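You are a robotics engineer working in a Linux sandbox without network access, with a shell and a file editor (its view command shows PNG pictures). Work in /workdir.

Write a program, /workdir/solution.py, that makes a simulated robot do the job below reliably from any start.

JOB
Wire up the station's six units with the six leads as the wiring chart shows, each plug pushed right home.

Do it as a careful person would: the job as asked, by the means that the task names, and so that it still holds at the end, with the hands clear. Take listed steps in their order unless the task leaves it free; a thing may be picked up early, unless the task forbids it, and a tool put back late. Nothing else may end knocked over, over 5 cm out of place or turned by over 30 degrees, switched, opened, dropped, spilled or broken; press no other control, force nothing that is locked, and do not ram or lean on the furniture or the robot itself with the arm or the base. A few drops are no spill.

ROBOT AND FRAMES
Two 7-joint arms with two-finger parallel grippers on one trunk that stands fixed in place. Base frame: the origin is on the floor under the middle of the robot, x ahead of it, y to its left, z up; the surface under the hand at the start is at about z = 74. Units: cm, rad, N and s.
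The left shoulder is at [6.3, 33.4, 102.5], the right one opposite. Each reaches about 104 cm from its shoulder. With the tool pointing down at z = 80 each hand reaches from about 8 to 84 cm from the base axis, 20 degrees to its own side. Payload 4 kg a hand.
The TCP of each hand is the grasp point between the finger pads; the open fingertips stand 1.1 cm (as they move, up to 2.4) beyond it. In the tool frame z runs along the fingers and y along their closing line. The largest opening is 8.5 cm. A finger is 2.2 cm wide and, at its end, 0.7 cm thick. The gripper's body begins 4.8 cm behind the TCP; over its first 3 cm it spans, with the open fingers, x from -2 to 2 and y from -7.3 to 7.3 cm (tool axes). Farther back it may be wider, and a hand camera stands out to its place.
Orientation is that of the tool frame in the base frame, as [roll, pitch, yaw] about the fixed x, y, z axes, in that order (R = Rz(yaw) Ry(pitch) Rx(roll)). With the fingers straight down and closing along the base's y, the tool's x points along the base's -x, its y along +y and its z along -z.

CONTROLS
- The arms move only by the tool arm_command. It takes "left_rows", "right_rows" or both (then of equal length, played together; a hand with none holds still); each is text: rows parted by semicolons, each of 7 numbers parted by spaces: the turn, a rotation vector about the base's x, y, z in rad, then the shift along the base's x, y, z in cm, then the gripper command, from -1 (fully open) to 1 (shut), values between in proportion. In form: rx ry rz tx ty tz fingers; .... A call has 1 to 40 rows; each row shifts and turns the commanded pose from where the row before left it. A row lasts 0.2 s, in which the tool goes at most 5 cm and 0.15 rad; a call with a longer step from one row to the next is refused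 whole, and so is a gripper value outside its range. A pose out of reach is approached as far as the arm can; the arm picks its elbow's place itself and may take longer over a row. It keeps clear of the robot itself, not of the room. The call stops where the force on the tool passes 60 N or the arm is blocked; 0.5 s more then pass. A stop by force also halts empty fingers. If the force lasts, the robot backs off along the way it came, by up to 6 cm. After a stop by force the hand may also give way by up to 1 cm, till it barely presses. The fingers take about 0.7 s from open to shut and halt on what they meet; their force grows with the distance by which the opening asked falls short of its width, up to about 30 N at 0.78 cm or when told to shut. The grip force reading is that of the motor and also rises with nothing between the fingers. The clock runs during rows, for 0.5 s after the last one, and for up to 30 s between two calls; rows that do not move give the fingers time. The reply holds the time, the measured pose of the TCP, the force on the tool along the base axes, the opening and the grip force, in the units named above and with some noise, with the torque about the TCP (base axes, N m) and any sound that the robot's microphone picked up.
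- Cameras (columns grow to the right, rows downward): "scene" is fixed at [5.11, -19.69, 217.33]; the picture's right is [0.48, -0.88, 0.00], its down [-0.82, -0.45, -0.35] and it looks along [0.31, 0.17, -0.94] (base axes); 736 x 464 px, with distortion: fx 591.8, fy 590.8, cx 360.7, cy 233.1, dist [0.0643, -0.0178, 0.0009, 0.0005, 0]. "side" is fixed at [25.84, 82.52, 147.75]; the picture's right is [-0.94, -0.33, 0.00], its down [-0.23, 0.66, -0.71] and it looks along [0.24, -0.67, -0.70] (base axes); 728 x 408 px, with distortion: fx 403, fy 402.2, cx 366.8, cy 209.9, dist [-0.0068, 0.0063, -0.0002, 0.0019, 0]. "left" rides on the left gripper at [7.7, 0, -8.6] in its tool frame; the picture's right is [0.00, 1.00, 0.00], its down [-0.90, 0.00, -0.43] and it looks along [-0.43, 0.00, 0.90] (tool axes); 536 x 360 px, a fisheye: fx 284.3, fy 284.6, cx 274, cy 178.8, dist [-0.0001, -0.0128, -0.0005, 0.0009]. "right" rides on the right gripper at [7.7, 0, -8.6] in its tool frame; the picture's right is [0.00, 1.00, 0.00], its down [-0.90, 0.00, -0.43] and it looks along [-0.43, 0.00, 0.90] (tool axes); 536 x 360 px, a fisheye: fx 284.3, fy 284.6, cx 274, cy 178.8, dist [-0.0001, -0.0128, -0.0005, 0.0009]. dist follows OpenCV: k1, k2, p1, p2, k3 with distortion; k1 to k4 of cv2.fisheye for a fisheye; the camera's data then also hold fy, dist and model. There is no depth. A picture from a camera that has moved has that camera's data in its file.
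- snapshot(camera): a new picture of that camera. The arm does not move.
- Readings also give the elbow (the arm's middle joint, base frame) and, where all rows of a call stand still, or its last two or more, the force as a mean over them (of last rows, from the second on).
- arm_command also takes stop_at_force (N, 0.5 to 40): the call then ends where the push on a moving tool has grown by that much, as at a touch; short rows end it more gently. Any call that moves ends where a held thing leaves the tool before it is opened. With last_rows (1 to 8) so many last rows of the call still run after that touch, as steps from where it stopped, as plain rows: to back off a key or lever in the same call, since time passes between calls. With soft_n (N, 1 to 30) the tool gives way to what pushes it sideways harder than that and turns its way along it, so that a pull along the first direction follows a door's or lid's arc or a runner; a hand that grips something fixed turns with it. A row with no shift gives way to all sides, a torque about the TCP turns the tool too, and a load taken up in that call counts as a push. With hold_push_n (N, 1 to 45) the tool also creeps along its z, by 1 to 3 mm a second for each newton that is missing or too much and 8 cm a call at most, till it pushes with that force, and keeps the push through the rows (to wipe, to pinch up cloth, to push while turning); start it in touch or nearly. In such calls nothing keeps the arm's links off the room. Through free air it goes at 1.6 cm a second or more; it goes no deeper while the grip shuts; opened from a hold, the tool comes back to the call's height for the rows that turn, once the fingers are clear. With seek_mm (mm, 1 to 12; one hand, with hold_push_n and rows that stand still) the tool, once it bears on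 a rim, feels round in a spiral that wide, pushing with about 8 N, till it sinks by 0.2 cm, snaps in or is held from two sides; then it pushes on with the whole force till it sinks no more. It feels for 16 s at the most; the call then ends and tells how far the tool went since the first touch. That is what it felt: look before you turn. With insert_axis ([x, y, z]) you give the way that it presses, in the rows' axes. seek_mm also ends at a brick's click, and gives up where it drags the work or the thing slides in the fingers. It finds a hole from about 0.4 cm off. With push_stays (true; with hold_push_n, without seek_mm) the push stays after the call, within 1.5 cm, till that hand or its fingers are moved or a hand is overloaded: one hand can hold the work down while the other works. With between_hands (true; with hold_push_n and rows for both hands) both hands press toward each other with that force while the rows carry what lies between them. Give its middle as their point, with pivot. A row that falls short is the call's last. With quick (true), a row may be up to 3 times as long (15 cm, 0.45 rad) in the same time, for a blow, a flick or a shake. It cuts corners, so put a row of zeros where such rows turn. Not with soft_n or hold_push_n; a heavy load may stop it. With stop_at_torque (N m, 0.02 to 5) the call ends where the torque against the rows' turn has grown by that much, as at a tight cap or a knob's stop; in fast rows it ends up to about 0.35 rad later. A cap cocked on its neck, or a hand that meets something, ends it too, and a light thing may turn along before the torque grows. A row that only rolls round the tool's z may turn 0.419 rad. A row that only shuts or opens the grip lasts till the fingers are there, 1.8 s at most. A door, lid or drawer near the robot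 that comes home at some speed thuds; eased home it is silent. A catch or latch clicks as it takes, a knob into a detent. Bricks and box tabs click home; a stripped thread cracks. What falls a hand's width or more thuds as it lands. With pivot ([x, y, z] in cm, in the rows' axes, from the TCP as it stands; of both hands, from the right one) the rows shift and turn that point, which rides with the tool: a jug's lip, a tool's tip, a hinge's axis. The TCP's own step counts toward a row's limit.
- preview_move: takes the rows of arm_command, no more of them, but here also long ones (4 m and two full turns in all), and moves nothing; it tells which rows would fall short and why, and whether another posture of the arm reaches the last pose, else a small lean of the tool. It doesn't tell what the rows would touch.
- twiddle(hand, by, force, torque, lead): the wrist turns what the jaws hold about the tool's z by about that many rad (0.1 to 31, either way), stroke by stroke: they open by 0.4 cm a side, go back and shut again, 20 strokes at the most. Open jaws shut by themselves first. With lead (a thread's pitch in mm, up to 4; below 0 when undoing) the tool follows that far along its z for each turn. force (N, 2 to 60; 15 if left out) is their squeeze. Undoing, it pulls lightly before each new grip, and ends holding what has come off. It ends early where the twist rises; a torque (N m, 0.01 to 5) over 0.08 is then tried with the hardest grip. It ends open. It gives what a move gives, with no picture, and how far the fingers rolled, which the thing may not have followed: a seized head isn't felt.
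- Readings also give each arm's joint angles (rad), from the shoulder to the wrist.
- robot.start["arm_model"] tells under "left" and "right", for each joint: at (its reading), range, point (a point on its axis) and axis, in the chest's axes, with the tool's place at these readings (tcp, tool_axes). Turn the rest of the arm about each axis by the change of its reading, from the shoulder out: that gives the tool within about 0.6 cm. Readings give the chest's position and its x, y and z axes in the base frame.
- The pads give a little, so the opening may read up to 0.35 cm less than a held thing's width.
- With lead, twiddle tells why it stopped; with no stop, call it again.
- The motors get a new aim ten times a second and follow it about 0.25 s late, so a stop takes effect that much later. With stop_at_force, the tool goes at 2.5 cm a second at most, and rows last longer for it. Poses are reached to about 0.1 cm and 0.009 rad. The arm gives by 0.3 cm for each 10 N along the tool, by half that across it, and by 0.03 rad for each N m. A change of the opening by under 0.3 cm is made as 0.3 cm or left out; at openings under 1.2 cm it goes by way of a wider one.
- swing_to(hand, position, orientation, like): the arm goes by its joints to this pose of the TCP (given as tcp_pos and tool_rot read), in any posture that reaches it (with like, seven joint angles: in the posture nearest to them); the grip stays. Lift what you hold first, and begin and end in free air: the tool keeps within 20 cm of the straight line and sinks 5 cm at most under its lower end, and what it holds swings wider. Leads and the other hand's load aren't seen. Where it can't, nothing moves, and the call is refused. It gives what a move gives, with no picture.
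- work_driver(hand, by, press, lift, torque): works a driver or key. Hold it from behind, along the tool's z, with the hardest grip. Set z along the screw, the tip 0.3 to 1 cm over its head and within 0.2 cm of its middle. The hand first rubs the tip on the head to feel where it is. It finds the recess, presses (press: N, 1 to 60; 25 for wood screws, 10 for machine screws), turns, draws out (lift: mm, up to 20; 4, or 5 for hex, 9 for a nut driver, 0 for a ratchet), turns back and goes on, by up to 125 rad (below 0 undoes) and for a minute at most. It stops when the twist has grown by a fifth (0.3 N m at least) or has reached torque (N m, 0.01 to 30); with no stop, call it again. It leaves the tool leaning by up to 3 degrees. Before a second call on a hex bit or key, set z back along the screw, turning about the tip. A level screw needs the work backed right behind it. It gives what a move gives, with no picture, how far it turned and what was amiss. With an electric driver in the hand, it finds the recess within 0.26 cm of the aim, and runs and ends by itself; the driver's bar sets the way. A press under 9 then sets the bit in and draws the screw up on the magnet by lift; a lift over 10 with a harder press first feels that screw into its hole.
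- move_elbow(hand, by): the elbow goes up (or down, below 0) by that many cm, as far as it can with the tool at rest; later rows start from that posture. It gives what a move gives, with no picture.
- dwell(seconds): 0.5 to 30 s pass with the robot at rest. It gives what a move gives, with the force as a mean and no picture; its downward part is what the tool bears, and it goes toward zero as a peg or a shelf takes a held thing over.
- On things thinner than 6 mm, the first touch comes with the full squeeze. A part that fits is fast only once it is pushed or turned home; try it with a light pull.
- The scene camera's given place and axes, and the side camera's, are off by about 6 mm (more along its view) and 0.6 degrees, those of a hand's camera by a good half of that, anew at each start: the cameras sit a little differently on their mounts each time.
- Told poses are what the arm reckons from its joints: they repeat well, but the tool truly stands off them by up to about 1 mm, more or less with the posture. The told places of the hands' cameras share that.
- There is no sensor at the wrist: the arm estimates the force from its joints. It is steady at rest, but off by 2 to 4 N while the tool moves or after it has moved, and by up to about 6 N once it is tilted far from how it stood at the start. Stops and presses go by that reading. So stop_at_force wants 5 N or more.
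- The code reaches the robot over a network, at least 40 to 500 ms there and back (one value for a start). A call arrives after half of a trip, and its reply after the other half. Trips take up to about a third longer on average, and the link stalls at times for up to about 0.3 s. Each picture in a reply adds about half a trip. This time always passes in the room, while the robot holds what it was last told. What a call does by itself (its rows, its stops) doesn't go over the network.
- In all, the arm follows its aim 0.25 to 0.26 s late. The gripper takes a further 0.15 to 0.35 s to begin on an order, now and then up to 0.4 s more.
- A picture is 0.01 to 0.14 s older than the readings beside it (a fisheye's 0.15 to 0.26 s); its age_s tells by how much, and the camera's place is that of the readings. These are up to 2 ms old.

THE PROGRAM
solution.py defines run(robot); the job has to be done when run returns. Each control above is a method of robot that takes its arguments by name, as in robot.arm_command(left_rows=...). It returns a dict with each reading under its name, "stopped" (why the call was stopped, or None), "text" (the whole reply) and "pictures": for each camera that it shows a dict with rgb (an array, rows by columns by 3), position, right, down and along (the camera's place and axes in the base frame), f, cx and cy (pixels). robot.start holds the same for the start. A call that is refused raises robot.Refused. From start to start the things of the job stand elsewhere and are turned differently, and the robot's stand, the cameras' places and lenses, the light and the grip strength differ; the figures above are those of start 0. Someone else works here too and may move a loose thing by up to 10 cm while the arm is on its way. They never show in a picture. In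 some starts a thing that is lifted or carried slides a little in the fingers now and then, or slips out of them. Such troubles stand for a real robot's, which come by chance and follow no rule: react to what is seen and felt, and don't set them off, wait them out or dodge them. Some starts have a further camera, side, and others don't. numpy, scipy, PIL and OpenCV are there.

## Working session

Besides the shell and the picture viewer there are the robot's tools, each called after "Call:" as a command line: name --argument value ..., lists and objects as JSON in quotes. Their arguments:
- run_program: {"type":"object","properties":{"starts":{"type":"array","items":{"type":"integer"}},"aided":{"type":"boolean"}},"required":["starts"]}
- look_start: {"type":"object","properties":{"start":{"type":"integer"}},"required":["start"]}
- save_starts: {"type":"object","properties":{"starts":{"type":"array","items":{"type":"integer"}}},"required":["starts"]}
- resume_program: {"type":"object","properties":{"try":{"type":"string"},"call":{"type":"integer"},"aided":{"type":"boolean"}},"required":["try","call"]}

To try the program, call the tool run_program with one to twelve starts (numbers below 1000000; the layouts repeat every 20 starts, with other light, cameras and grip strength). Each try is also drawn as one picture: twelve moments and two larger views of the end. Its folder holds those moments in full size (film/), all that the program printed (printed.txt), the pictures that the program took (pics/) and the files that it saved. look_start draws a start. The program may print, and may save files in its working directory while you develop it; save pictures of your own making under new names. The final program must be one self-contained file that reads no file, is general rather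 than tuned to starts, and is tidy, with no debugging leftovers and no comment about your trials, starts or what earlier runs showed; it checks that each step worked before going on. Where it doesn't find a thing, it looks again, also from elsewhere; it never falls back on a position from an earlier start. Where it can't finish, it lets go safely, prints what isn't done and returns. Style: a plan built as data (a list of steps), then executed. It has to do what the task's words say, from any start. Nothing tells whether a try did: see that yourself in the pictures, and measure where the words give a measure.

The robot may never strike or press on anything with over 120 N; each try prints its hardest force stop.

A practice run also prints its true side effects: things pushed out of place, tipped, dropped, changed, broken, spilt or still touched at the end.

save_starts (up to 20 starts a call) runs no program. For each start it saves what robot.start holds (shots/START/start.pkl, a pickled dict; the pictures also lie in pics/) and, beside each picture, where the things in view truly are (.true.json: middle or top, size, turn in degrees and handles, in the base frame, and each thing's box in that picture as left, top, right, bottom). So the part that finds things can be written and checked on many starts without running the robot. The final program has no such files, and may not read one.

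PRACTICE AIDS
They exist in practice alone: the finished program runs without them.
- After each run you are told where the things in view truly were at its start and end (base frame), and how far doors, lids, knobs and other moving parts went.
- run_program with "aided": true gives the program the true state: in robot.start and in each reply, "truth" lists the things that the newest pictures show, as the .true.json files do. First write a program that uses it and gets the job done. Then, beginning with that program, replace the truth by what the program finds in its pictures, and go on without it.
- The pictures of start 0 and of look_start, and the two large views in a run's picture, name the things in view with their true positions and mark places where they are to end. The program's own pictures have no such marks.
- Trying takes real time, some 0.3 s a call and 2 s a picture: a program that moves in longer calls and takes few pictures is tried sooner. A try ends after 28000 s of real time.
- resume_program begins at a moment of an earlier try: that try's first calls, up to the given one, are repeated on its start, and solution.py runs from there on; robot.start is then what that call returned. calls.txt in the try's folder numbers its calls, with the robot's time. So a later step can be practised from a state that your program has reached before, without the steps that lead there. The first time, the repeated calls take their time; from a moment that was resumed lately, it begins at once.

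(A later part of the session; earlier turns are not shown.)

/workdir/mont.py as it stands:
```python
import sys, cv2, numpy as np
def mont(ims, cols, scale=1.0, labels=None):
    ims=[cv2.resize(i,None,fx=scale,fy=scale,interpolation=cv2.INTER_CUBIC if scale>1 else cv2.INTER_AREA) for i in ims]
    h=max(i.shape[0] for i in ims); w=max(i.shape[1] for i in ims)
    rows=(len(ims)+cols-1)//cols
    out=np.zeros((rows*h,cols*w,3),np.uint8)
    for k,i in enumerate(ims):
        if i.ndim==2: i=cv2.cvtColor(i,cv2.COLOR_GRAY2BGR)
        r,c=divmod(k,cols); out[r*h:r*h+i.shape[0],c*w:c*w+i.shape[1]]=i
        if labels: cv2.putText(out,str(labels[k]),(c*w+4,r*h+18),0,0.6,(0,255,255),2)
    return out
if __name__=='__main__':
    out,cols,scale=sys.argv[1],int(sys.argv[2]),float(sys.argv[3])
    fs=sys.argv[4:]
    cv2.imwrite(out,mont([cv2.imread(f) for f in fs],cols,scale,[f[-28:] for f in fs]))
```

View /workdir/start0/pics/000_scene.png

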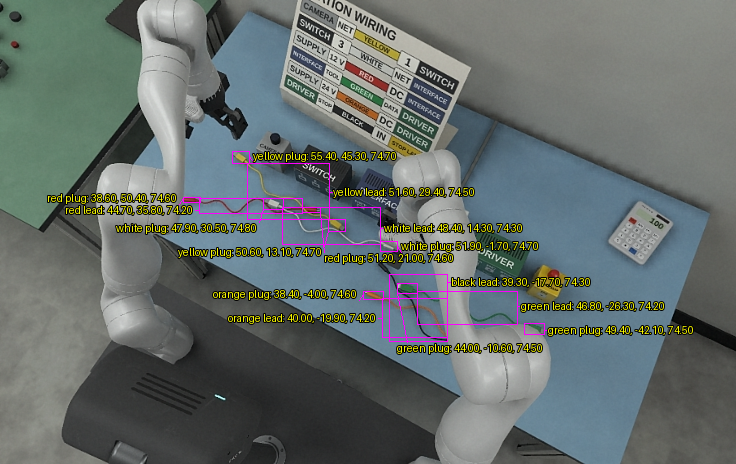

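```bash
cd /workdir && cat lay.txt | head -60; cat sol.py; cat ed.py; cat build.py; cat tr.py; cat pv.py; ls runs/007_start1 | head -100 | tr '\n' ' '
```

```text
 0 57  -2 y  -1.4, 47  -6.2, 15 | w  -8.9, 32  -4.9, -0 | r -18.2, 52  -5.6, 22 | g -12.8, -9  -7.4,-41 | o -18.4, -2 -15.2,-34 | b -11.4, -3 -20.7,-30
 1 67 -12 y   0.9, 47  -2.3, 14 | w -19.1, 34 -21.1,  2 | r -23.8, 44 -21.6, 12 | g  -5.2, -3  -8.8,-34 | o -25.9,  6 -16.1,-24 | b -22.3, -9 -22.6,-36
 2 57  -2 y -11.6, 33 -10.4,  2 | w -15.7, 41 -13.2,  9 | r -21.8, 36 -24.0,  4 | g  -5.1, -2 -12.8,-33 | o -17.2, -0 -22.2,-32 | b -19.6,-15 -14.7,-42
 3 72  -2 y  -3.1, 40 -11.3,  8 | w -18.1, 34 -25.6,  2 | r -21.4, 44 -26.2, 13 | g -12.0, -5  -7.2,-36 | o  -3.1,-16  -6.2,-48 | b -24.7, -8 -21.0,-35
 4 57 -16 y  -7.2, 37  -9.3,  4 | w -21.1, 35 -16.5,  3 | r -22.7, 27 -19.7, -4 | g -10.6, -2  -8.2,-34 | o -23.8,  5 -18.7,-26 | b -13.5,-17 -10.8,-45
 5 57 -12 y  -8.8, 29 -16.3, -3 | w -24.5, 41 -19.1,  9 | r -17.1, 48 -15.7, 16 | g  -3.1, -5  -7.4,-37 | o  -7.4, -6 -17.7,-36 | b -26.9, -6 -24.7,-34
 6 52 -22 y  -6.3, 41  -3.2,  9 | w -16.8, 40 -21.5,  8 | r -21.5, 50 -21.4, 18 | g -10.0,-11  -4.6,-42 | o  -6.4, -1 -18.4,-31 | b -24.0, -7 -21.0,-35
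 7 52  -2 y   5.7, 48  -5.2, 18 | w -15.3, 38 -26.9, 10 | r -23.0, 28 -12.3, -3 | g  -4.6, -2 -12.6,-33 | o  -4.1,-14 -11.9,-45 | b -25.1, -2 -22.5,-30
 8 62  -2 y -11.3, 44  -4.4, 12 | w -20.4, 37 -19.5,  4 | r -16.1, 47 -25.6, 16 | g  -5.9,  5  -6.9,-27 | o -17.7, -7 -16.4,-39 | b -23.8, -2 -21.4,-29
 9 67 -16 y  -6.4, 40  -8.6,  8 | w -20.9, 42 -14.5, 10 | r -21.6, 30 -21.1, -2 | g  -9.8, -9  -4.7,-41 | o -17.7, -5 -14.0,-37 | b -22.5,-15 -12.9,-41
10 62 -12 y   0.6, 46  -4.7, 14 | w  -3.0, 38  -9.4,  6 | r -24.6, 36 -26.5,  4 | g  -4.5,-13  -4.1,-45 | o -20.7, -8 -21.6,-40 | b -14.4, -4 -21.8,-31
11 72 -16 y  -8.3, 42  -8.9, 10 | w  -5.1, 29 -15.1, -2 | r -22.5, 42 -26.3, 11 | g  -6.8,  1  -7.4,-30 | o -14.3, -9 -24.5,-40 | b -22.2, -5 -14.6,-32
12 67 -16 y  -3.5, 35  -7.3,  3 | w  -7.3, 28 -12.6, -4 | r -20.5, 38 -20.6,  6 | g  -3.3, -1  -7.2,-33 | o  -4.5,-10  -2.8,-42 | b -24.5, -3 -24.0,-31
13 72  -2 y  -0.9, 49  -9.5, 18 | w -15.9, 35 -12.2,  2 | r -20.3, 50 -24.8, 18 | g  -6.1, -1 -11.6,-32 | o -13.6, -8  -9.8,-39 | b -26.3, -1 -22.2,-28
14 57  -2 y -10.7, 44 -12.5, 11 | w -19.5, 40 -17.5,  8 | r -24.2, 42 -25.2, 10 | g  -7.3, -4  -4.9,-35 | o -13.3, -1 -19.8,-32 | b -26.1,-15 -18.0,-42
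15 67  -2 y  -0.8, 34  -3.6,  1 | w -13.9, 36 -14.2,  4 | r -21.7, 44 -23.4, 12 | g -13.1, -4 -12.9,-36 | o -17.7,-10 -17.5,-42 | b -22.5, -5 -24.8,-32
16 62  -6 y -13.6, 41  -8.0,  9 | w -20.0, 32  -9.8,  1 | r -22.0, 43 -24.4, 11 | g  -8.3, -8  -4.2,-40 | o -14.0, -4  -8.1,-36 | b -24.2,-16 -14.0,-42
17 62  -6 y  -2.9, 45 -12.2, 14 | w  -7.2, 54  -1.8, 22 | r -21.2, 48 -23.2, 16 | g  -4.6, -6  -4.2,-38 | o -26.1,  6 -20.3,-25 | b -24.8, -7 -24.9,-35
18 67  -2 y  -7.8, 33 -11.7,  0 | w  -7.2, 50  -4.6, 18 | r -25.0, 30 -26.3, -2 | g  -4.3,  6 -11.0,-25 | o  -4.1,-12 -13.3,-42 | b -22.5,-12 -20.7,-39
19 72  -6 y   1.8, 46  -9.8, 16 | w -18.2, 31 -17.7, -1 | r -23.8, 42 -27.1, 11 | g  -3.4,  1 -10.5,-30 | o -22.5, -7 -17.5,-38 | b -14.8, -4 -22.0,-30
import glob
__name__='sol'
for _f in sorted(glob.glob('/workdir/src/*.py')): exec(compile(open(_f).read(),_f,'exec'))
def load(f, mount=None):
    p=pickle.load(open(f,'rb')); v=View(p, p['mount'] if mount is None else mount); v.p=p; return v
np.set_printoptions(precision=3,suppress=True,linewidth=200)
from mont import mont
class FakeRobot:
    start=pickle.load(open('/workdir/shots/0/start.pkl','rb'))
    class Refused(Exception): pass
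    def preview_move(self,**k): return {'text':''}
def wiring_of(d):
    w=Wiring(FakeRobot()); o,y,s=pickle.load(open(d+'/station.pk','rb')); w.station=Station(o[0],o[1],y,o[2]); w.station.sockets=s; return w
def layers_of(w,f,but=()):
    v=load(f); p=v.p
    solids=[w.station.to_base(corners(*b)) for b in w.obstacles(but)]+[p['tcp']+corners(*b)@p['tool'].T for b in hand_boxes(p['width'])[:-2]]
    return Layers(v,w.station,solids)
PAL=np.array([(90,90,90),(200,170,130),(0,230,255),(255,255,255),(0,0,230),(0,160,0),(0,130,255),(0,0,0)],np.uint8)
def label_img(L): return PAL[L.labels.astype(int)+2][::-1,::-1].copy()
def clutter_img(C,grasps=()):
    im=np.full(C.own.shape+(3,),220,np.uint8); im[C.distance['foreign']==0]=(90,90,90); im[C.distance['thick']==0]=(40,40,40); im[C.own]=(0,0,255)
    for g in grasps:
        for z,c in zip(finger_zones(g),((255,0,0),)):
            k=((C.station.to_own(z.reshape(-1,3))-C.corner)[:,:2]/C.STEP).round().astype(int); im[k[:,0],k[:,1]]=c
    return im[::-1,::-1].copy()
def sub(path, old, new, n=1):
    path='/workdir/src/'+path; t=open(path).read(); assert t.count(old)==n, (path, old, t.count(old)); open(path,'w').write(t.replace(old,new))
def between(path, a, b, new):
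    path='/workdir/src/'+path; t=open(path).read(); assert t.count(a)==1,(a,t.count(a)); i=t.index(a); j=t.index(b,i+1) if b else len(t); open(path,'w').write(t[:i]+new+t[j:])
import sys,glob,re
files=sorted(glob.glob('/workdir/src/*.py'))
final='final' in sys.argv
out=''
for f in files:
    if final and 'z_dev' in f: continue
    t=open(f).read().rstrip()+'\n\n\n'
    if final: t=''.join(l for l in t.splitlines(True) if not l.rstrip().endswith('# DEV'))
    out+=t
for f in sys.argv[1:]:
    if f!='final': out+=open(f).read()
open('/workdir/solution.py','w').write(out.rstrip()+'\n')
compile(out,'solution.py','exec'); print(len(out.splitlines()),'lines')
import sys,re
for f in sys.argv[1:]:
    print('=====',f)
    for l in open(f+'/trace.txt'):
        l=l.rstrip().replace('np.float64','')
        if l.startswith('t='):
            ex=l[l.rindex("] [")+2:] if l.endswith("[]") else l[l.index(' J ')+3:].split('] ',1)[1]
            if ex!='[]' and 'seek_mm' not in l: print('    ',l[:18],re.search(r'F \[[^]]*\]',l)[0],re.search(r'w [-\d.]+',l)[0],re.sub(r"; the commanded pose [^'\"]*.s line[^\"]*|; the commanded pose[^']*|stopped in | \(\w+ hand\)|on the tool changed by as much as was asked","",ex)[:140])
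        elif 'picture' in l: print(l.split()[1][1:4],end=' ')
        else: print(re.sub(r' +',' ',l)[:150])
import sys,pickle,cv2,glob
from mont import mont
out,cols,scale=sys.argv[1],int(sys.argv[2]),float(sys.argv[3])
fs=sys.argv[4:]
cv2.imwrite(out,mont([pickle.load(open(f,'rb'))['rgb'][::-1,::-1,::-1].copy() for f in fs],cols,scale,[f.split('/')[-1] for f in fs]))
calls.txt film film.png held017.pk held024.pk held031.pk held038.pk held045.pk held052.pk held059.pk held072.pk held079.pk held086.pk held093.pk held100.pk p000_left_survey.pkl p001_right_survey.pkl p002_left_cal.pkl p003_right_cal.pkl p004_left_cal.pkl p005_right_cal.pkl p006_left_cal.pkl p007_right_cal.pkl p008_left_cal.pkl p009_right_cal.pkl p010_left_cal.pkl p011_right_cal.pkl p012_left_survey.pkl p013_right_survey.pkl p014_left_over.pkl p015_left_aside.pkl p016_left_shut.pkl p017_left_held.pkl p018_left_seated.pkl p019_left_survey.pkl p020_right_survey.pkl p021_left_over.pkl p022_left_aside.pkl p023_left_shut.pkl p024_left_held.pkl p025_left_seated.pkl p026_left_survey.pkl p027_right_survey.pkl p028_right_over.pkl p029_right_aside.pkl p030_right_shut.pkl p031_right_held.pkl p032_right_seated.pkl p033_left_survey.pkl p034_right_survey.pkl p035_right_over.pkl p036_right_aside.pkl p037_right_shut.pkl p038_right_held.pkl p039_right_seated.pkl p040_left_survey.pkl p041_right_survey.pkl p042_right_over.pkl p043_right_aside.pkl p044_right_shut.pkl p045_right_held.pkl p046_right_seated.pkl p047_left_survey.pkl p048_right_survey.pkl p049_left_over.pkl p050_left_aside.pkl p051_left_shut.pkl p052_left_held.pkl p053_left_seated.pkl p054_left_survey.pkl p055_right_survey.pkl p056_right_over.pkl p057_right_aside.pkl p058_right_shut.pkl p059_right_held.pkl p060_right_seated.pkl p061_left_survey.pkl p062_right_survey.pkl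 p063_right_over.pkl p064_right_aside.pkl p065_right_shut.pkl p066_right_tow.pkl p067_left_survey.pkl p068_right_survey.pkl p069_right_over.pkl p070_right_aside.pkl p071_right_shut.pkl p072_right_held.pkl p073_right_seated.pkl p074_left_survey.pkl p075_right_survey.pkl p076_right_over.pkl p077_right_aside.pkl p078_right_shut.pkl p079_right_held.pkl p080_right_seated.pkl p081_left_survey.pkl p082_right_survey.pkl p083_right_over.pkl p084_right_aside.pkl 
```

View /workdir/runs/007_start1/film.png

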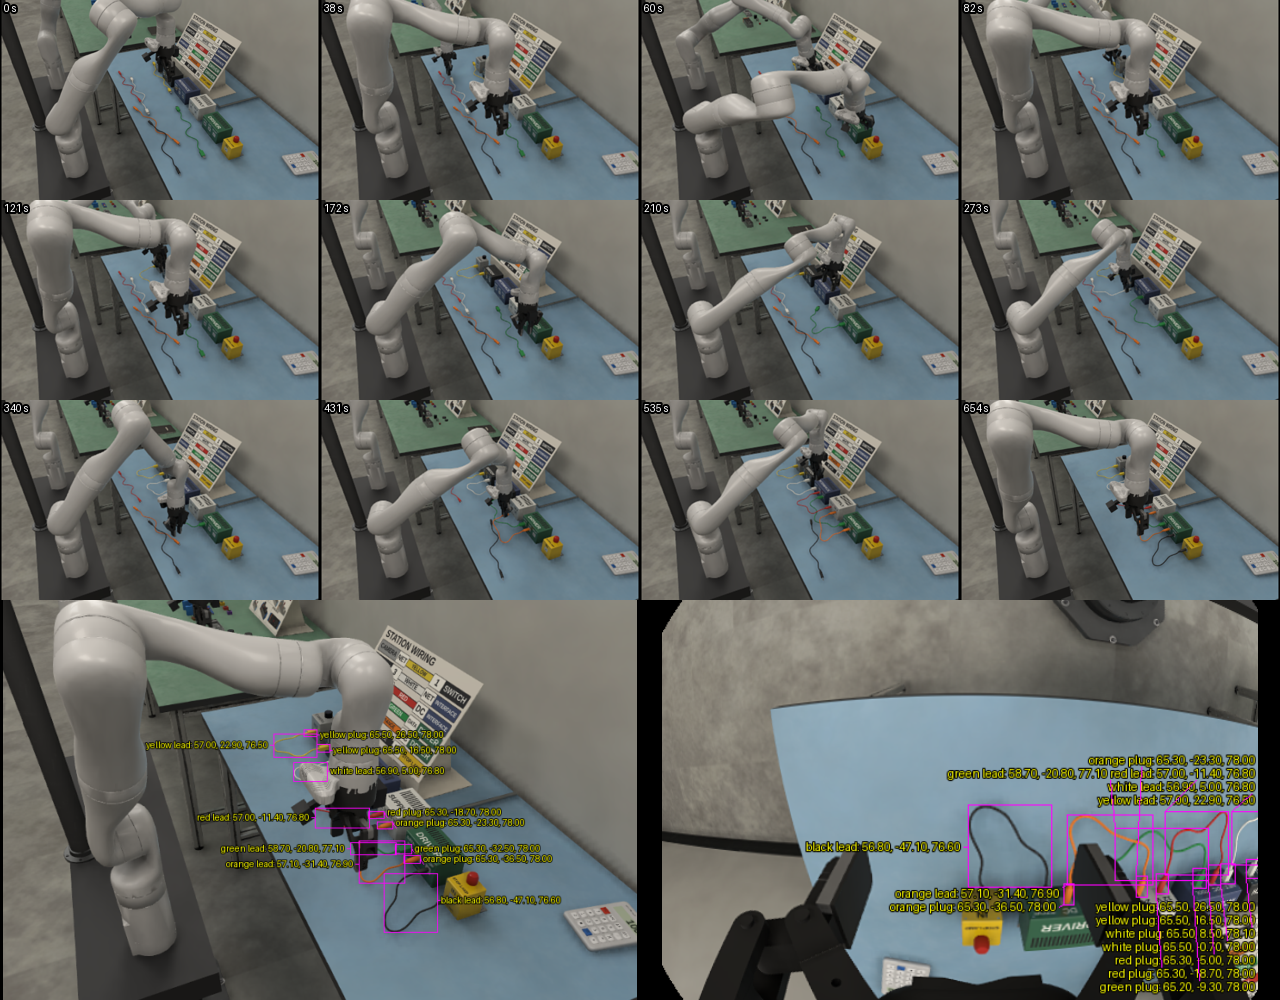

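```bash
cd /workdir && python3 tr.py runs/007_start4 | cut -c1-170 | head -150; ls runs/007_start4/*survey* | tail -30 | tr '\n' ' '
```

```text
===== runs/007_start4
station [ 56.81 -16.07 74. ] 0.59
000 001      t=37.4 left n=27 d F [-1.0, 1.5, 1.0] w 1.52 ["row 19: the force "]
     t=48.1 right n=27  F [-2.2, -0.6, 1.2] w 1.48 ["row 19: the force "]
table [(74.0542323350227), (74.0242323350227)]
002 003 004 005 006 007 008 009 010 011 sockets [ 56.74 -16.56 74.04] 0.0024 13
012 013 ## yellow [([-7.1, 36.8], (1.46), 0.81), ([-9.3, 4.6], (-1.59), 0.82)]
014 015  fit 0.83 0.83 err [-0.18 0.07 0.04] yaw -0.00 pitch 0.00 tilt 90 size [1.5, 1.4, 5.1]
 body left ('CAMERA', 'NET') cost 0.00 lean 0.0 open 2.9
 down [-0.05 0.1 0.11]
016  width 1.52
017  held err [-0.1 0.02 0.13] yaw -0.01 pitch 0.01 tilt 90 size [1.5, 1.4, 5.1]
 seek True [0.24 0.07 0.17]
018  seated ('CAMERA', 'NET') 0.95 [ 0.08 -0. 0. ] err [-0.26 -0.04 0.04] yaw 0.00 pitch 0.00 tilt 89 size [1.5, 1.4, 5.1]
019 020 ## yellow [([-11.8, 13.5], (-1.31), 0.86)]
021 022  fit 0.87 0.88 err [-0.15 -0.05 0.04] yaw 0.00 pitch 0.00 tilt 90 size [1.5, 1.4, 5.1]
 body left ('SWITCH', '1') cost 0.00 lean 0.0 open 2.9
 down [ 0.02 -0.03 0.02]
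023  width 1.52
024  held err [-0.1 0.1 0.06] yaw -0.00 pitch -0.00 tilt 90 size [1.5, 1.4, 5.1]
 seek True [0.27 0.1 0.11]
025  seated ('SWITCH', '1') 0.94 [ 0.08 -0. 0. ] err [-0.23 -0.03 0.04] yaw 0.00 pitch 0.00 tilt 89 size [1.5, 1.4, 5.1]
026 027 ## green [([-8.2, -34.3], (-1.46), 0.82), ([-10.5, -2.3], (1.61), 0.83)]
028 029  fit 0.81 0.81 err [-0.13 0.05 0.09] yaw 0.01 pitch 0.00 tilt 90 size [1.7, 1.1, 4.9]
 body right ('INTERFACE', 'TOOL') cost 0.02 lean 0.0 open 3.1
 down [-0.06 0.09 -0.07]
030  width 1.72
031  held err [ 0.12 -0.05 0. ] yaw -0.01 pitch 0.00 tilt 91 size [1.7, 1.1, 4.9]
 seek True [0.21 0.02 0.06]
032  seated ('INTERFACE', 'TOOL') 0.95 [ 0.19 -0.04 0. ] err [-0.04 -0.03 0.05] yaw 0.00 pitch 0.00 tilt 89 size [1.7, 1.1, 4.9]
033 034 ## green [([-10.3, -22.6], (-1.24), 0.84)]
035 036  fit 0.82 0.82 err [ 0.08 -0.06 0.09] yaw -0.02 pitch 0.00 tilt 90 size [1.7, 1.1, 4.9]
 body right ('DRIVER', 'DATA') cost 0.70 lean 0.0 open 3.1
 down [ 0.04 -0.04 -0.1 ]
037  width 1.68
038  held err [ 0.11 -0.04 -0.05] yaw 0.01 pitch -0.00 tilt 90 size [1.7, 1.1, 4.9]
 seek True [0.25 0.05 0.14]
039  seated ('DRIVER', 'DATA') 0.95 [ 0.1 -0.01 0. ] err [ 0.09 -0.1 -0.06] yaw 0.00 pitch 0.00 tilt 87 size [1.7, 1.1, 4.9]
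040 041 ## white [([-21.2, 35.7], (1.71), 0.87), ([-16.6, 3.3], (-1.48), 0.88)]
042 043  fit 0.86 0.87 err [-0.03 -0.03 0.04] yaw 0.00 pitch 0.00 tilt 90 size [1.5, 1.4, 5.1]
 body right ('INTERFACE', 'NET') cost 0.42 lean 0.0 open 2.9
 down [-0.02 0.02 -0.04]
044  width 1.52
045  held err [ 0.13 -0.06 -0.01] yaw 0.00 pitch -0.00 tilt 90 size [1.5, 1.4, 5.1]
 seek True [0.42 0.02 0.02]
046  seated ('INTERFACE', 'NET') 0.93 [ 0.18 -0.04 0. ] err [-0.18 -0.02 0.05] yaw 0.00 pitch 0.00 tilt 89 size [1.5, 1.4, 5.1]
047 048 ## white [([-20.8, 33.8], (1.92), 0.84)]
049 050  fit 0.72 0.73 err [ 0.33 -0.08 0.04] yaw -0.03 pitch 0.00 tilt 90 size [1.5, 1.4, 5.1]
 body right ('SWITCH', '3') cost 0.00 lean 0.0 open 2.9
 down [0.08 0.03 0.02]
051  width 1.52
052  held err [ 0.43 -0. 0.05] yaw -0.01 pitch -0.00 tilt 90 size [1.5, 1.4, 5.1]
 seek True [0.72 0.03 0.06]
053  seated ('SWITCH', '3') 0.93 [0.01 0.03 0. ] err [-0.21 -0.02 0.04] yaw 0.00 pitch 0.00 tilt 89 size [1.5, 1.4, 5.1]
054 055 ## orange [([-18.7, -26.3], (-1.48), 0.87), ([-23.9, 5.0], (1.92), 0.88), ([-19.8, -4.1], (2.04), 0.61)]
056 057  fit 0.85 0.86 err [ 0.09 -0. 0.04] yaw 0.00 pitch 0.00 tilt 90 size [1.2, 1.2, 5.0]
 body right ('DRIVER', 'DC') cost 0.00 lean 0.0 open 2.6
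 down [-0.07 -0.08 0.01]
058  width 1.21
     t=333.4 right n=26 F [-3.4, -0.7, 0.2] w 0.00 ['heard: thud', 'row 17: the held thing left the tool']
 SETBACK the lead caught or slipped
     t=337.2 right n=15 F [-0.2, -0.7, 0.2] w 0.00 ["row 15: the force "]
059 060 ## orange [([-9.1, -25.2], (-0.8), 0.88), ([-23.8, 2.2], (1.8), 0.86), ([-20.6, -6.3], (-0.8), 0.62)]
061 062  fit 0.83 0.89 err [ 0.09 -0.08 0.18] yaw -0.01 pitch -0.02 tilt 87 size [1.2, 1.2, 5.0]
 body right ('DRIVER', 'DC') cost 0.16 lean 0.0 open 2.6
 down [ 0.02 -0.01 0.04]
063  width 1.17
064  held err [ 0.06 -0.08 0.23] yaw -0.02 pitch -0.00 tilt 89 size [1.2, 1.2, 5.0]
 seek True [0.25 0.07 0.26]
065  seated ('DRIVER', 'DC') 0.94 [ 0.12 -0.01 0. ] err [-0.05 -0.11 0.03] yaw 0.00 pitch 0.00 tilt 90 size [1.2, 1.2, 5.0]
066 067 ## orange [([-22.3, -4.0], (2.0), 0.89), ([-14.7, -16.9], (-1.03), 0.62)]
068 069  fit 0.89 0.91 err [-0.08 0.06 0.04] yaw 0.00 pitch 0.00 tilt 90 size [1.2, 1.2, 5.0]
 cord right cost 1.04 open 1.9 [-20.2 -8.5 2.4] yaw 1.58
 down [-0.03 0.05 0.08]
070  width 0.31
 spot [-25. -12.1 0.6] yaw 2.00 room 6.0
071 072 073 ## orange [([-24.4, -11.0], (1.75), 0.88)]
074 075  fit 0.87 0.88 err [-0.14 0.01 0.04] yaw 0.00 pitch 0.00 tilt 90 size [1.2, 1.2, 5.0]
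 body right ('SUPPLY', '24 V') cost 0.00 lean 0.0 open 2.6
 down [-0.06 -0.03 -0.03]
076  width 1.17
077  held err [-0.08 -0.04 -0.01] yaw -0.01 pitch -0.00 tilt 90 size [1.2, 1.2, 5.0]
 seek True [ 0.12 0.09 -0.02]
078  seated ('SUPPLY', '24 V') 0.95 [0.23 0.02 0. ] err [-0.06 -0.09 0.06] yaw 0.00 pitch 0.00 tilt 90 size [1.2, 1.2, 5.0]
079 080 ## red [([-22.7, 27.4], (1.84), 0.88), ([-19.3, -3.8], (-1.58), 0.85)]
081 082  fit 0.89 0.90 err [ 0.09 -0.06 0.04] yaw 3.14 pitch 0.00 tilt 90 size [1.2, 1.2, 5.0]
 body right ('SUPPLY', '12 V') cost 0.00 lean 0.0 open 2.6
 down [ 0.03 -0.06 0.02]
083  width 1.17
084  held err [ 0.21 -0.1 0.11] yaw -3.14 pitch 0.00 tilt 90 size [1.2, 1.2, 5.0]
 seek True [0.39 0.04 0.08]
085  seated ('SUPPLY', '12 V') 0.94 [ 0.19 -0.03 0. ] err [-0.07 -0.07 0.05] yaw -3.14 pitch 0.00 tilt 89 size [1.2, 1.2, 5.0]
086 087 ## red [([-21.3, 15.2], (1.94), 0.88), ([-5.2, -9.9], (-0.72), 0.62)]
088 089  fit 0.87 0.89 err [-0.12 -0. 0.04] yaw -3.14 pitch 0.00 tilt 90 size [1.2, 1.2, 5.0]
 body right ('INTERFACE', 'DC') cost 0.00 lean 0.0 open 2.6
 down [-0.04 0.01 -0.02]
090  width 1.21
091  held err [ 0.07 -0.01 0.09] yaw 3.13 pitch -0.00 tilt 90 size [1.2, 1.2, 5.0]
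 seek True [0.28 0.02 0.02]
092  seated ('INTERFACE', 'DC') 0.93 [ 0.28 -0.05 0. ] err [-0.11 -0.02 0.05] yaw -3.14 pitch 0.00 tilt 90 size [1.2, 1.2, 5.0]
093 094 ## black [([-13.7, -14.8], (1.67), 0.79), ([-10.6, -46.9], (-1.48), 0.78)]
095 096  fit 0.80 0.80
 body right ('STOP LAMP', 'IN') cost 0.03 lean 0.0 open 2.5
 down [-0.04 -0.04 -0.03]
097  width 1.09
098  held
 seek True [0.24 0.07 0.04]
099  seated ('STOP LAMP', 'IN') 0.68 [ 0.08 -0.01 0. ]
100 101 ## black [([-13.9, -15.6], (1.33), 0.8)]
102 103  fit 0.78 0.79
 body right ('DRIVER', 'STOP') cost 0.03 lean 0.0 open 2.5
 down [0.04 0.06 0.01]
104  width 1.09
105  held
 seek True [0.15 0.05 0.06]
106  seated ('DRIVER', 'STOP') 0.59 [ 0.1 -0.02 0. ]
107  seated ('CAMERA', 'NET') 0.95 [ 0.08 -0.01 0. ] err [-0.26 -0.04 0.04] yaw 0.00 pitch 0.00 tilt 89 size [1.5, 1.4, 5.1]
108  seated ('SWITCH', '1') 0.94 [0.09 0.02 0. ] err [-0.23 -0.03 0.04] yaw 0.00 pitch 0.00 tilt 89 size [1.5, 1.4, 5.1]
109  seated ('SWITCH', '3') 0.94 [0.08 0.01 0. ] err [-0.21 -0.02 0.04] yaw 0.00 pitch 0.00 tilt 89 size [1.5, 1.4, 5.1]
110  seated ('INTERFACE', 'NET') 0.93 [ 0.14 -0.08 0. ] err [-0.18 -0.02 0.05] yaw 0.00 pitch 0.00 tilt 89 size [1.5, 1.4, 5.1]
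111  seated ('SUPPLY', '12 V') 0.94 [0.23 0.02 0. ] err [-0.07 -0.07 0.05] yaw -3.14 pitch 0.00 tilt 90 size [1.2, 1.2, 5.0]
112  seated ('INTERFACE', 'DC') 0.93 [ 0.27 -0.09 0. ] err [-0.11 -0.02 0.05] yaw -3.14 pitch 0.00 tilt 90 size [1.2, 1.2, 5.0]
113  seated ('INTERFACE', 'TOOL') 0.95 [ 0.15 -0.04 0. ] err [ 0.06 -0.03 0.05] yaw 0.00 pitch 0.00 tilt 90 size [1.7, 1.1, 4.9]
114  seated ('DRIVER', 'DATA') 0.95 [ 0.12 -0. 0. ] err [ 0.09 -0.1 -0.06] yaw 0.00 pitch 0.00 tilt 87 size [1.7, 1.1, 4.9]
115  seated ('SUPPLY', '24 V') 0.94 [0.18 0.01 0. ] err [-0.06 -0.09 0.06] yaw 0.00 pitch 0.00 tilt 90 size [1.2, 1.2, 5.0]
116  seated ('DRIVER', 'DC') 0.93 [0.14 0. 0. ] err [-0.05 -0.11 0.03] yaw 0.00 pitch 0.00 tilt 90 size [1.2, 1.2, 5.0]
117  seated ('DRIVER', 'STOP') 0.60 [ 0.09 -0.02 0. ]
118  seated ('STOP LAMP', 'IN') 0.61 [ 0.09 -0.01 0. ]
runs/007_start4/p000_left_survey.pkl runs/007_start4/p001_right_survey.pkl runs/007_start4/p012_left_survey.pkl runs/007_start4/p013_right_survey.pkl runs/007_start4/p019_left_survey.pkl runs/007_start4/p020_right_survey.pkl runs/007_start4/p026_left_survey.pkl runs/007_start4/p027_right_survey.pkl runs/007_start4/p033_left_survey.pkl runs/007_start4/p034_right_survey.pkl runs/007_start4/p040_left_survey.pkl runs/007_start4/p041_right_survey.pkl runs/007_start4/p047_left_survey.pkl runs/007_start4/p048_right_survey.pkl runs/007_start4/p054_left_survey.pkl runs/007_start4/p055_right_survey.pkl runs/007_start4/p059_left_survey.pkl runs/007_start4/p060_right_survey.pkl runs/007_start4/p066_left_survey.pkl runs/007_start4/p067_right_survey.pkl runs/007_start4/p072_left_survey.pkl runs/007_start4/p073_right_survey.pkl runs/007_start4/p079_left_survey.pkl runs/007_start4/p080_right_survey.pkl runs/007_start4/p086_left_survey.pkl runs/007_start4/p087_right_survey.pkl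 runs/007_start4/p093_left_survey.pkl runs/007_start4/p094_right_survey.pkl runs/007_start4/p100_left_survey.pkl runs/007_start4/p101_right_survey.pkl 
```

```bash
cd /workdir && python3 tr.py runs/007_start0 | cut -c1-150 | grep -v "held err\|down \[\| held$" | head -130
```

```text
===== runs/007_start0
station [57.31 -1.2 74. ] 0.59
000 001      t=38.2 left n=27 d F [-2.2, -1.1, 1.6] w 1.51 ["row 19: the force "]
     t=49.2 right n=27  F [-1.0, -0.1, 2.5] w 1.51 ["row 19: the force "]
table [(74.0042323350227), (73.9942323350227)]
002 003 004 005 006 007 008 009 010 011 sockets [56.86 -1.45 74. ] -0.0001 13
012 013 ## yellow [([-6.3, 14.8], (-1.72), 0.84), ([-1.5, 46.7], (1.36), 0.82)]
014 015  fit 0.83 0.84 err [-0.15 -0.05 -0. ] yaw -0.02 pitch 0.00 tilt 90 size [1.5, 1.4, 5.1]
 body left ('CAMERA', 'NET') cost 0.00 lean 0.0 open 2.9
016  width 1.51
 seek True [ 0.12 -0.04 0.02]
018  seated ('CAMERA', 'NET') 0.94 [0.07 0.03 0. ] err [-0.03 0.04 0. ] yaw -0.00 pitch 0.00 tilt 89 size [1.5, 1.4, 5.1]
019 020 ## yellow [([-6.8, 16.1], (-1.05), 0.86)]
021 022  fit 0.91 0.91 err [-0.15 -0.01 -0. ] yaw 0.00 pitch 0.00 tilt 90 size [1.5, 1.4, 5.1]
 body left ('SWITCH', '1') cost 0.42 lean 0.0 open 2.9
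023  width 1.49
 seek True [ 0.03 -0.04 0.16]
025  seated ('SWITCH', '1') 0.94 [ 0.06 -0.01 0. ] err [-0.04 0.03 -0.01] yaw -0.00 pitch 0.00 tilt 89 size [1.5, 1.4, 5.1]
026 027 ## green [([-12.9, -9.0], (1.72), 0.83), ([-7.4, -40.6], (-1.36), 0.83)]
028 029  fit 0.80 0.83 err [ 0.03 -0.07 0.05] yaw 0.01 pitch 0.00 tilt 90 size [1.7, 1.1, 4.9]
 body right ('INTERFACE', 'TOOL') cost 0.72 lean 0.0 open 3.1
030  width 1.73
 seek True [-0.01 0. 0.09]
032  seated ('INTERFACE', 'TOOL') 0.95 [ 0.12 -0.03 0. ] err [ 0.15 0.04 -0.1 ] yaw -0.00 pitch 0.00 tilt 88 size [1.7, 1.1, 4.9]
033 034 ## green [([-14.2, -22.6], (-1.45), 0.85), ([-4.6, -0.1], (0.04), 0.61)]
035 036  fit 0.83 0.86 err [-0.09 0.08 0.05] yaw 0.01 pitch 0.00 tilt 90 size [1.7, 1.1, 4.9]
 body right ('DRIVER', 'DATA') cost 0.02 lean 0.0 open 3.1
037  width 1.73
 seek True [-0.09 0.02 0.01]
039  seated ('DRIVER', 'DATA') 0.94 [0.19 0. 0. ] err [0.16 0.07 0. ] yaw -0.00 pitch 0.00 tilt 89 size [1.7, 1.1, 4.9]
040 041 ## white [([-8.8, 32.0], (1.66), 0.85), ([-4.8, -0.3], (-1.41), 0.82)]
042 043  fit 0.85 0.86 err [-0.02 -0.01 -0. ] yaw -0.01 pitch 0.00 tilt 90 size [1.5, 1.4, 5.1]
 body left ('SWITCH', '3') cost 0.42 lean 0.0 open 2.9
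044  width 1.51
 seek True [ 0.21 -0.01 0.11]
046  seated ('SWITCH', '3') 0.93 [0.01 0.03 0. ] err [-0.04 0.03 -0.01] yaw -0.00 pitch 0.00 tilt 89 size [1.5, 1.4, 5.1]
047 048 ## white [([-5.3, 0.5], (-0.96), 0.85)]
049 050  fit 0.77 0.78 err [-0.02 0.08 -0. ] yaw -0.00 pitch 0.00 tilt 90 size [1.5, 1.4, 5.1]
 cord right cost 0.85 open 1.7 [-8.2 4.5 2.4] yaw -0.64
051  width 0.32
 spot [-11. 7.6 0.7] yaw -1.65 room 4.0
052 053 054 ## white [([-10.7, 8.7], (-0.71), 0.85)]
055 056  fit 0.90 0.90 err [-0.08 0.04 -0. ] yaw -0.00 pitch 0.00 tilt 90 size [1.5, 1.4, 5.1]
 body left ('INTERFACE', 'NET') cost 0.00 lean 0.0 open 2.9
057  width 1.51
 seek True [ 0.07 -0.03 0.22]
059  seated ('INTERFACE', 'NET') 0.94 [0.05 0.02 0. ] err [-0.04 0.04 -0.01] yaw -0.00 pitch 0.00 tilt 89 size [1.5, 1.4, 5.1]
060 061 ## orange [([-15.3, -34.3], (-1.47), 0.89), ([-18.4, -2.5], (1.68), 0.88)]
062 063  fit 0.86 0.88 err [ 0.11 -0.09 -0. ] yaw -0.00 pitch 0.00 tilt 90 size [1.2, 1.2, 5.0]
 body right ('SUPPLY', '24 V') cost 0.00 lean 0.0 open 2.6
064  width 1.19
 seek True [ 0.13 -0.01 0.03]
066  seated ('SUPPLY', '24 V') 0.95 [0.24 0.03 0. ] err [0.01 0.06 0. ] yaw -0.02 pitch 0.00 tilt 90 size [1.2, 1.2, 5.0]
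067 068 ## orange [([-15.6, -34.0], (-1.33), 0.89)]
069 070  fit 0.87 0.87 err [-0.08 0.18 -0. ] yaw 0.00 pitch 0.00 tilt 90 size [1.2, 1.2, 5.0]
 body right ('DRIVER', 'DC') cost 0.00 lean 0.0 open 2.6
071  width 1.19
 seek True [ 0.19 -0.04 -0.03]
073  seated ('DRIVER', 'DC') 0.94 [ 0.21 -0.03 0. ] err [0.01 0.09 0.01] yaw -0.00 pitch 0.00 tilt 90 size [1.2, 1.2, 5.0]
074 075 ## red [([-5.6, 22.5], (-1.17), 0.87), ([-18.1, 51.9], (1.96), 0.88)]
076 077  fit 0.90 0.91 err [-0.04 0.05 -0. ] yaw 0.00 pitch 0.00 tilt 90 size [1.2, 1.2, 5.0]
 cord left cost 0.97 open 1.9 [-8.4 27.9 2.4] yaw -0.82
078  width 0.35
 spot [-18. 20.5 0.6] yaw -1.57 room 4.5
     t=431.2 left n=16  F [3.4, 1.7, -1.5] w 0.32 ["row 11: the force "]
 SETBACK the lead caught or slipped
079 080 ## red [([-10.3, 24.1], (-1.11), 0.9), ([-19.0, 54.3], (1.88), 0.9)]
081 082  fit 0.86 0.88 err [-0.05 0.1 -0.2 ] yaw -0.00 pitch 0.00 tilt 83 size [1.2, 1.2, 5.0]
 cord left cost 3.57 open 1.9 [-12.8 39.2 2.4] yaw -0.71
083  width 0.32
 spot [-19. 24.3 0.6] yaw -1.57 room 5.1
084 085 086 ## red [([-8.3, 26.2], (-0.6), 0.89), ([-18.2, 55.3], (1.78), 0.89)]
087 088  fit 0.84 0.92 err [ 0.19 0.07 -0.03] yaw 0.03 pitch -0.13 tilt 83 size [1.2, 1.2, 5.0]
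 cord left cost 0.93 open 2.9 [-10.2 27.5 2.3] yaw -0.27
089  width 0.76
 spot [-17. 25.1 0.6] yaw -1.53 room 3.7
     t=491.8 left n=15  F [3.5, 1.9, -3.3] w 0.76 ["row 11: the force "]
 SETBACK the lead caught or slipped
     t=498.9 left n=3 d F [-1.3, -1.9, 0.9] w 1.81 ['heard: pop']
090 091 ## red [([-11.3, 28.0], (-0.49), 0.88), ([-18.5, 55.8], (1.39), 0.89)]
092 093  fit 0.86 0.89 err [ 0.06 0.09 -0.1 ] yaw -0.01 pitch 0.00 tilt 85 size [1.2, 1.2, 5.0]
 body left ('SUPPLY', '12 V') cost 0.00 lean 0.0 open 2.6
094  width 1.19
 seek True [ 0.18 -0.07 0.09]
096  seated ('SUPPLY', '12 V') 0.94 [0.17 0.1 0. ] err [ 0. 0.05 -0.1 ] yaw 0.02 pitch 0.00 tilt 88 size [1.2, 1.2, 5.0]
097 098 ## red [([-18.4, 19.4], (1.75), 0.87), ([-15.4, 11.4], (-1.07), 0.6), ([-5.1, -4.4], (-0.47), 0.6), ([-7.8, -2.1], (2.23), 0.6), ([-10.2, 6.7]
099 100  fit 0.89 0.89 err [ 0. 0.01 -0. ] yaw -3.14 pitch 0.00 tilt 90 size [1.2, 1.2, 5.0]
 body left ('INTERFACE', 'DC') cost 0.00 lean 0.0 open 2.6
101  width 1.19
 seek True [ 0.22 -0.04 -0.04]
103  seated ('INTERFACE', 'DC') 0.93 [ 0.14 -0.01 0. ] err [0. 0.03 0. ] yaw -3.12 pitch 0.00 tilt 90 size [1.2, 1.2, 5.0]
104 105 ## black [([-20.1, -31.4], (-1.99), 0.81), ([-8.6, -1.5], (1.1), 0.65)]
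106 107  fit 0.81 0.81
 body right ('STOP LAMP', 'IN') cost 0.03 lean 0.0 open 2.5
108  width 1.08
 seek True [ 0.26 -0.04 -0.09]
110  seated ('STOP LAMP', 'IN') 0.65 [ 0.13 -0.03 0. ]
111 112 ## black [([-12.1, -11.6], (1.32), 0.81)]
113 114  fit 0.78 0.78
 cord right cost 1.79 open 1.6 [-12.8 -15.3 2.4] yaw 1.57
115  width 0.27
 spot [-20. -20.5 0.5] yaw 2.00 room 4.3
116 117 118 ## black [([-23.2, -20.0], (2.92), 0.81)]
119 120  fit 0.86 0.86
 cord left cost 0.79 open 1.6 [-19.4 -20.8 2.4] yaw -0.05
121  width 0.27
 spot [-19. -22. 0.5] yaw 2.00 room 3.5
122      t=699.9 left n=3 d F [-2.4, -1.4, 0.7] w 1.57 ['heard: thud']
123 124 ## black [([-22.1, -20.5], (-3.14), 0.81)]
125 126  fit 0.86 0.87
 cord right cost 0.94 open 1.6 [-17.8 -20.2 2.4] yaw 0.20
127  width 0.24
 spot [-19. -20.4 0.5] yaw -4.28 room 3.6
128 129 130 ## black [([-21.5, -20.7], (-3.08), 0.83)]
131 132  fit 0.84 0.84
 cord right cost 0.91 open 1.6 [-17.3 -20.2 2.4] yaw 0.30
133  width 0.27
 spot [-23. -27.6 0.5] yaw -4.28 room 4.1
134 135 136 ## black [([-22.8, -31.6], (-1.97), 0.81)]
137 138  fit 0.81 0.82
 body right ('DRIVER', 'STOP') cost 0.03 lean 0.0 open 2.5
139  width 1.08
 seek True [ 0.28 -0.01 0.09]
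141  seated ('DRIVER', 'STOP') 0.61 [ 0.16 -0.01 0. ]
142  seated ('CAMERA', 'NET') 0.00 [0. 0. 0.] err [ 0.07 10.14 0. ] yaw -0.07 pitch 0.00 tilt 90 size [1.5, 1.4, 5.1]
143  seated ('SWITCH', '1') 0.94 [-0. -0.09 0. ] err [ 0.06 0.13 -0.01] yaw -0.07 pitch 0.00 tilt 90 size [1.5, 1.4, 5.1]
144  seated ('SWITCH', '3') 0.93 [ 0.01 -0.01 0. ] err [-0.04 0.03 -0.01] yaw 0.02 pitch 0.00 tilt 90 size [1.5, 1.4, 5.1]
145  seated ('INTERFACE', 'NET') 0.93 [0.04 0. 0. ] err [-0.04 0.04 -0.01] yaw -0.00 pitch 0.00 tilt 89 size [1.5, 1.4, 5.1]
146  seated ('SUPPLY', '12 V') 0.95 [0.22 0.06 0. ] err [ 0. -0.05 -0.1 ] yaw 0.03 pitch 0.00 tilt 88 size [1.2, 1.2, 5.0]
147  seated ('INTERFACE', 'DC') 0.92 [ 0.14 -0.01 0. ] err [0. 0.03 0. ] yaw -3.12 pitch 0.00 tilt 90 size [1.2, 1.2, 5.0]
```

```bash
cd /workdir && python3 tr.py runs/007_start12 | cut -c1-150 | grep -v "held err\|down \[\| held$" | head -110
```

```text
===== runs/007_start12
station [ 67.09 -16.07 74. ] 0.59
000 001      t=42.9 left n=27 d F [1.3, 0.7, 2.9] w 1.48 ["row 19: the force "]
     t=53.3 right n=27  F [-1.0, -0.3, 1.1] w 1.53 ["row 19: the force "]
table [(73.9642323350227), (73.95423233502271)]
002 003 004 005 006 007 008 009 010 011 sockets [ 66.65 -16.48 73.96] 0.0027 13
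012 013 ## yellow [([-3.4, 35.2], (1.39), 0.81), ([-7.3, 3.2], (-1.66), 0.82)]
014 015  fit 0.79 0.79 err [-0.12 -0.1 -0.04] yaw -0.00 pitch 0.00 tilt 90 size [1.5, 1.4, 5.1]
 body right ('SWITCH', '1') cost 0.00 lean 0.0 open 2.9
016  width 1.53
 seek True [0.41 0.04 0.02]
     t=120.8 right n=2  F [-0.3, -1.0, -0.2] w 2.48 ['right hand out of reach, approached as far as the arm can: row 2 (row 2: joint 4 at its end (1 i
018  seated ('SWITCH', '1') 0.94 [0.17 0.05 0. ] err [-0.33 0.02 -0.04] yaw 0.00 pitch 0.00 tilt 89 size [1.5, 1.4, 5.1]
019 020 ## yellow [([-1.3, 43.3], (0.13), 0.84)]
021 022  fit 0.92 0.93 err [-0.28 -0.06 -0.04] yaw -0.02 pitch 0.00 tilt 90 size [1.5, 1.4, 5.1]
 body left ('CAMERA', 'NET') cost 0.52 lean 0.0 open 2.9
023  width 1.53
 seek True [ 0.2 -0. 0.08]
025  seated ('CAMERA', 'NET') 0.94 [0.17 0.01 0. ] err [-0.35 0.02 -0.04] yaw 0.00 pitch 0.00 tilt 89 size [1.5, 1.4, 5.1]
026 027 ## green [([-7.2, -32.9], (-1.67), 0.82), ([-3.2, -1.1], (1.4), 0.79)]
028 029  fit 0.82 0.82 err [ 0.12 -0.09 0.01] yaw 0.00 pitch 0.00 tilt 90 size [1.7, 1.1, 4.9]
 cord right cost 3.04 open 3.3 [ -9.4 -21.2 2.3] yaw -0.86
030  width 0.36
 spot [-12. -32.9 0.5] yaw -1.84 room 4.4
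031 032 033 ## green [([-11.4, -33.6], (-1.64), 0.83), ([-5.7, -1.9], (1.2), 0.82)]
034 035  fit 0.84 0.85 err [-0.04 0.1 0.01] yaw -0.00 pitch 0.00 tilt 90 size [1.7, 1.1, 4.9]
 body right ('INTERFACE', 'TOOL') cost 0.32 lean 0.0 open 3.1
036  width 1.72
 seek True [0.09 0.04 0.1 ]
038  seated ('INTERFACE', 'TOOL') 0.94 [ 0.19 -0.04 0. ] err [-0.15 0.03 -0.04] yaw 0.00 pitch 0.00 tilt 90 size [1.7, 1.1, 4.9]
039 040 ## green [([-15.1, -21.3], (-1.57), 0.85)]
041 042  fit 0.78 0.78 err [-0.01 -0.08 0.01] yaw 0.01 pitch 0.00 tilt 90 size [1.7, 1.1, 4.9]
 body right ('DRIVER', 'DATA') cost 0.02 lean 0.0 open 3.1
043  width 1.72
 seek True [0.17 0.06 0.12]
045  seated ('DRIVER', 'DATA') 0.95 [0.14 0.01 0. ] err [-0.09 0.01 -0.05] yaw 0.00 pitch 0.00 tilt 89 size [1.7, 1.1, 4.9]
046 047 ## white [([-7.3, 27.8], (1.27), 0.83), ([-12.6, -4.1], (-1.75), 0.82)]
048 049  fit 0.81 0.82 err [-0.08 0.18 -0.04] yaw 0.00 pitch 0.00 tilt 90 size [1.5, 1.4, 5.1]
 cord left cost 0.84 open 1.7 [-8.6 23. 2.4] yaw 1.55
050  width 0.36
 spot [-12. 22.8 0.7] yaw 1.55 room 3.9
051 052 053 ## white [([-13.7, -8.8], (-1.81), 0.84), ([-12.6, 22.9], (1.63), 0.8)]
054 055  fit 0.78 0.79 err [-0.1 0.18 -0.04] yaw -0.00 pitch 0.00 tilt 90 size [1.5, 1.4, 5.1]
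 body left ('SWITCH', '3') cost 0.00 lean 0.0 open 2.9
056  width 1.53
 seek True [ 0.38 -0.02 0.04]
058  seated ('SWITCH', '3') 0.00 [0. 0. 0.] err [-0.31 0.02 -0.04] yaw 0.00 pitch 0.00 tilt 90 size [1.5, 1.4, 5.1]
059 060 ## white [([-14.7, -4.4], (-1.59), 0.8), ([-0.7, 19.5], (-0.15), 0.63)]
061 062  fit 0.73 0.73 err [-0.08 -0.1 -0.04] yaw -0.01 pitch 0.00 tilt 90 size [1.5, 1.4, 5.1]
 body right ('INTERFACE', 'NET') cost 0.00 lean 0.0 open 2.9
063  width 1.48
 seek True [0.41 0.02 0. ]
065  seated ('INTERFACE', 'NET') 0.94 [ 0.24 -0.01 0. ] err [-0.39 0.03 -0.03] yaw 0.00 pitch 0.00 tilt 90 size [1.5, 1.4, 5.1]
066 067 ## white [([-0.8, 19.6], (-0.18), 0.62)]
068 069  fit 0.16 0.59 err [-0.15 -0.06 -0.33] yaw -0.16 pitch 0.32 tilt 90 size [1.5, 1.4, 5.1]
 cord left cost 0.33 open 1.8 [-4.4 20.3 2.4] yaw -0.21
070  width 0.28
     t=437.2 left n=20  F [-5.4, 1.8, -4.2] w 0.28 ["row 5: the force "]
 SETBACK the lead caught or slipped
071 072 073 074 075 076 077 078 ## white [([-1.0, 20.1], (-2.98), 0.61)]
079 080  fit 0.18 0.63 err [ 0.43 0.18 -0.32] yaw 3.00 pitch 0.39 tilt 88 size [1.5, 1.4, 5.1]
 cord left cost 0.86 open 1.7 [-5.4 20.3 2.4] yaw -0.05
081  width 0.28
     t=477.5 left n=19  F [2.7, 1.4, -0.7] w 0.28 ['heard: pop']
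 spot [-12. 22.8 0.7] yaw 1.74 room 4.3
082      t=495.2 left n=12  F [2.1, 1.0, -0.9] w 8.53 ['heard: thud']
     t=495.2 right n=12 F [-1.7, 0.1, -1.7] w 8.53 ['heard: thud']
083 084 ## white [([-15.7, 32.3], (0.82), 0.88)]
085 086  fit 0.83 0.89 err [-0.09 0.06 -0.14] yaw 0.03 pitch 0.00 tilt 85 size [1.5, 1.4, 5.1]
 body left ('SWITCH', '3') cost 0.00 lean 0.0 open 2.9
087  width 1.53
 seek True [ 0.29 0.02 -0.04]
089  seated ('SWITCH', '3') 0.00 [0. 0. 0.] err [-0.31 0.02 -0.04] yaw 0.00 pitch 0.00 tilt 89 size [1.5, 1.4, 5.1]
090 091 ## white [([-0.6, 19.6], (-0.21), 0.64)]
092 093  fit 0.20 0.00 err [ 0.91 -0.06 -3.34] yaw -0.16 pitch 0.00 tilt 89 size [1.5, 1.4, 5.1]
 cord left cost 1.16 open 2.8 [-4.3 20.3 2.3] yaw 0.10
094  width 0.32
     t=555.2 left n=22  F [-0.7, -1.3, -1.8] w 0.28 ["row 4: the force "]
 SETBACK the lead caught or slipped
095 096 097 098 099 100 101 102 ## white [([-0.8, 20.4], (-2.96), 0.61)]
103 104  fit 0.21 0.59 err [ 0.23 0.14 -0.51] yaw 3.01 pitch 0.26 tilt 88 size [1.5, 1.4, 5.1]
 cord left cost 1.65 open 1.7 [-6.8 21.7 2.4] yaw -0.58
105  width 0.2
     t=594.4 left n=20  F [2.3, 0.4, -2.4] w 0.20 ["row 8: the force "]
 SETBACK the lead caught or slipped
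106 107 108 109 110 111 112 113 ## white [([-0.7, 19.9], (-0.19), 0.64)]
114 115  fit 0.18 0.87 err [-0.3 -0.09 0.03] yaw -0.05 pitch 0.16 tilt 89 size [1.5, 1.4, 5.1]
 cord left cost 0.84 open 2.8 [-4. 20.4 2.3] yaw 0.10
116  width 1.16
     t=631.8 left n=20  F [0.5, -0.7, -2.7] w 0.84 ["row 4: the force "]
 SETBACK the lead caught or slipped
117 118 119 120 ## white [([-0.8, 20.3], (-2.83), 0.65)]
121 122  fit 0.23 0.68 err [ 0.37 0.07 -0.51] yaw 3.06 pitch 0.34 tilt 89 size [1.5, 1.4, 5.1]
 cord left cost 1.57 open 1.7 [-5.5 20.1 2.6] yaw -0.09
123  width 0.2
     t=663.1 left n=19  F [0.5, 0.8, -1.5] w 0.20 ['heard: pop']
 spot [-13. 23.9 0.7] yaw 1.80 room 4.5
124      t=681.7 left n=12  F [1.0, 0.3, -1.0] w 8.53 ['heard: thud, thud']
     t=681.7 right n=12 F [0.0, -1.1, -1.4] w 8.53 ['heard: thud, thud']
125 126 ## white [([-24.2, 18.0], (0.79), 0.85)]
127 128  fit 0.70 0.82 err [-0.14 0.26 0.19] yaw -0.03 pitch -0.20 tilt 80 size [1.5, 1.4, 5.1]
 body left ('SWITCH', '3') cost 0.00 lean 0.0 open 2.9
129  width 1.53
 seek True [ 0.32 -0.03 0.34]
131  seated ('SWITCH', '3') 0.00 [0. 0. 0.] err [-0.31 0.02 -0.04] yaw 0.00 pitch 0.00 tilt 89 size [1.5, 1.4, 5.1]
132 133 ## white [([-0.6, 19.1], (-0.33), 0.66)]
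134 135  fit 0.26 0.66 err [-0.29 -0.78 -0.53] yaw -0.72 pitch -0.62 tilt 89 size [1.5, 1.4, 5.1]
 cord left cost 0.30 open 1.6 [-4.9 20.2 2.4] yaw -0.05
136  width 0.28
     t=743.9 left n=20  F [0.1, 0.8, -5.3] w 0.28 ["row 6: the force "]
```

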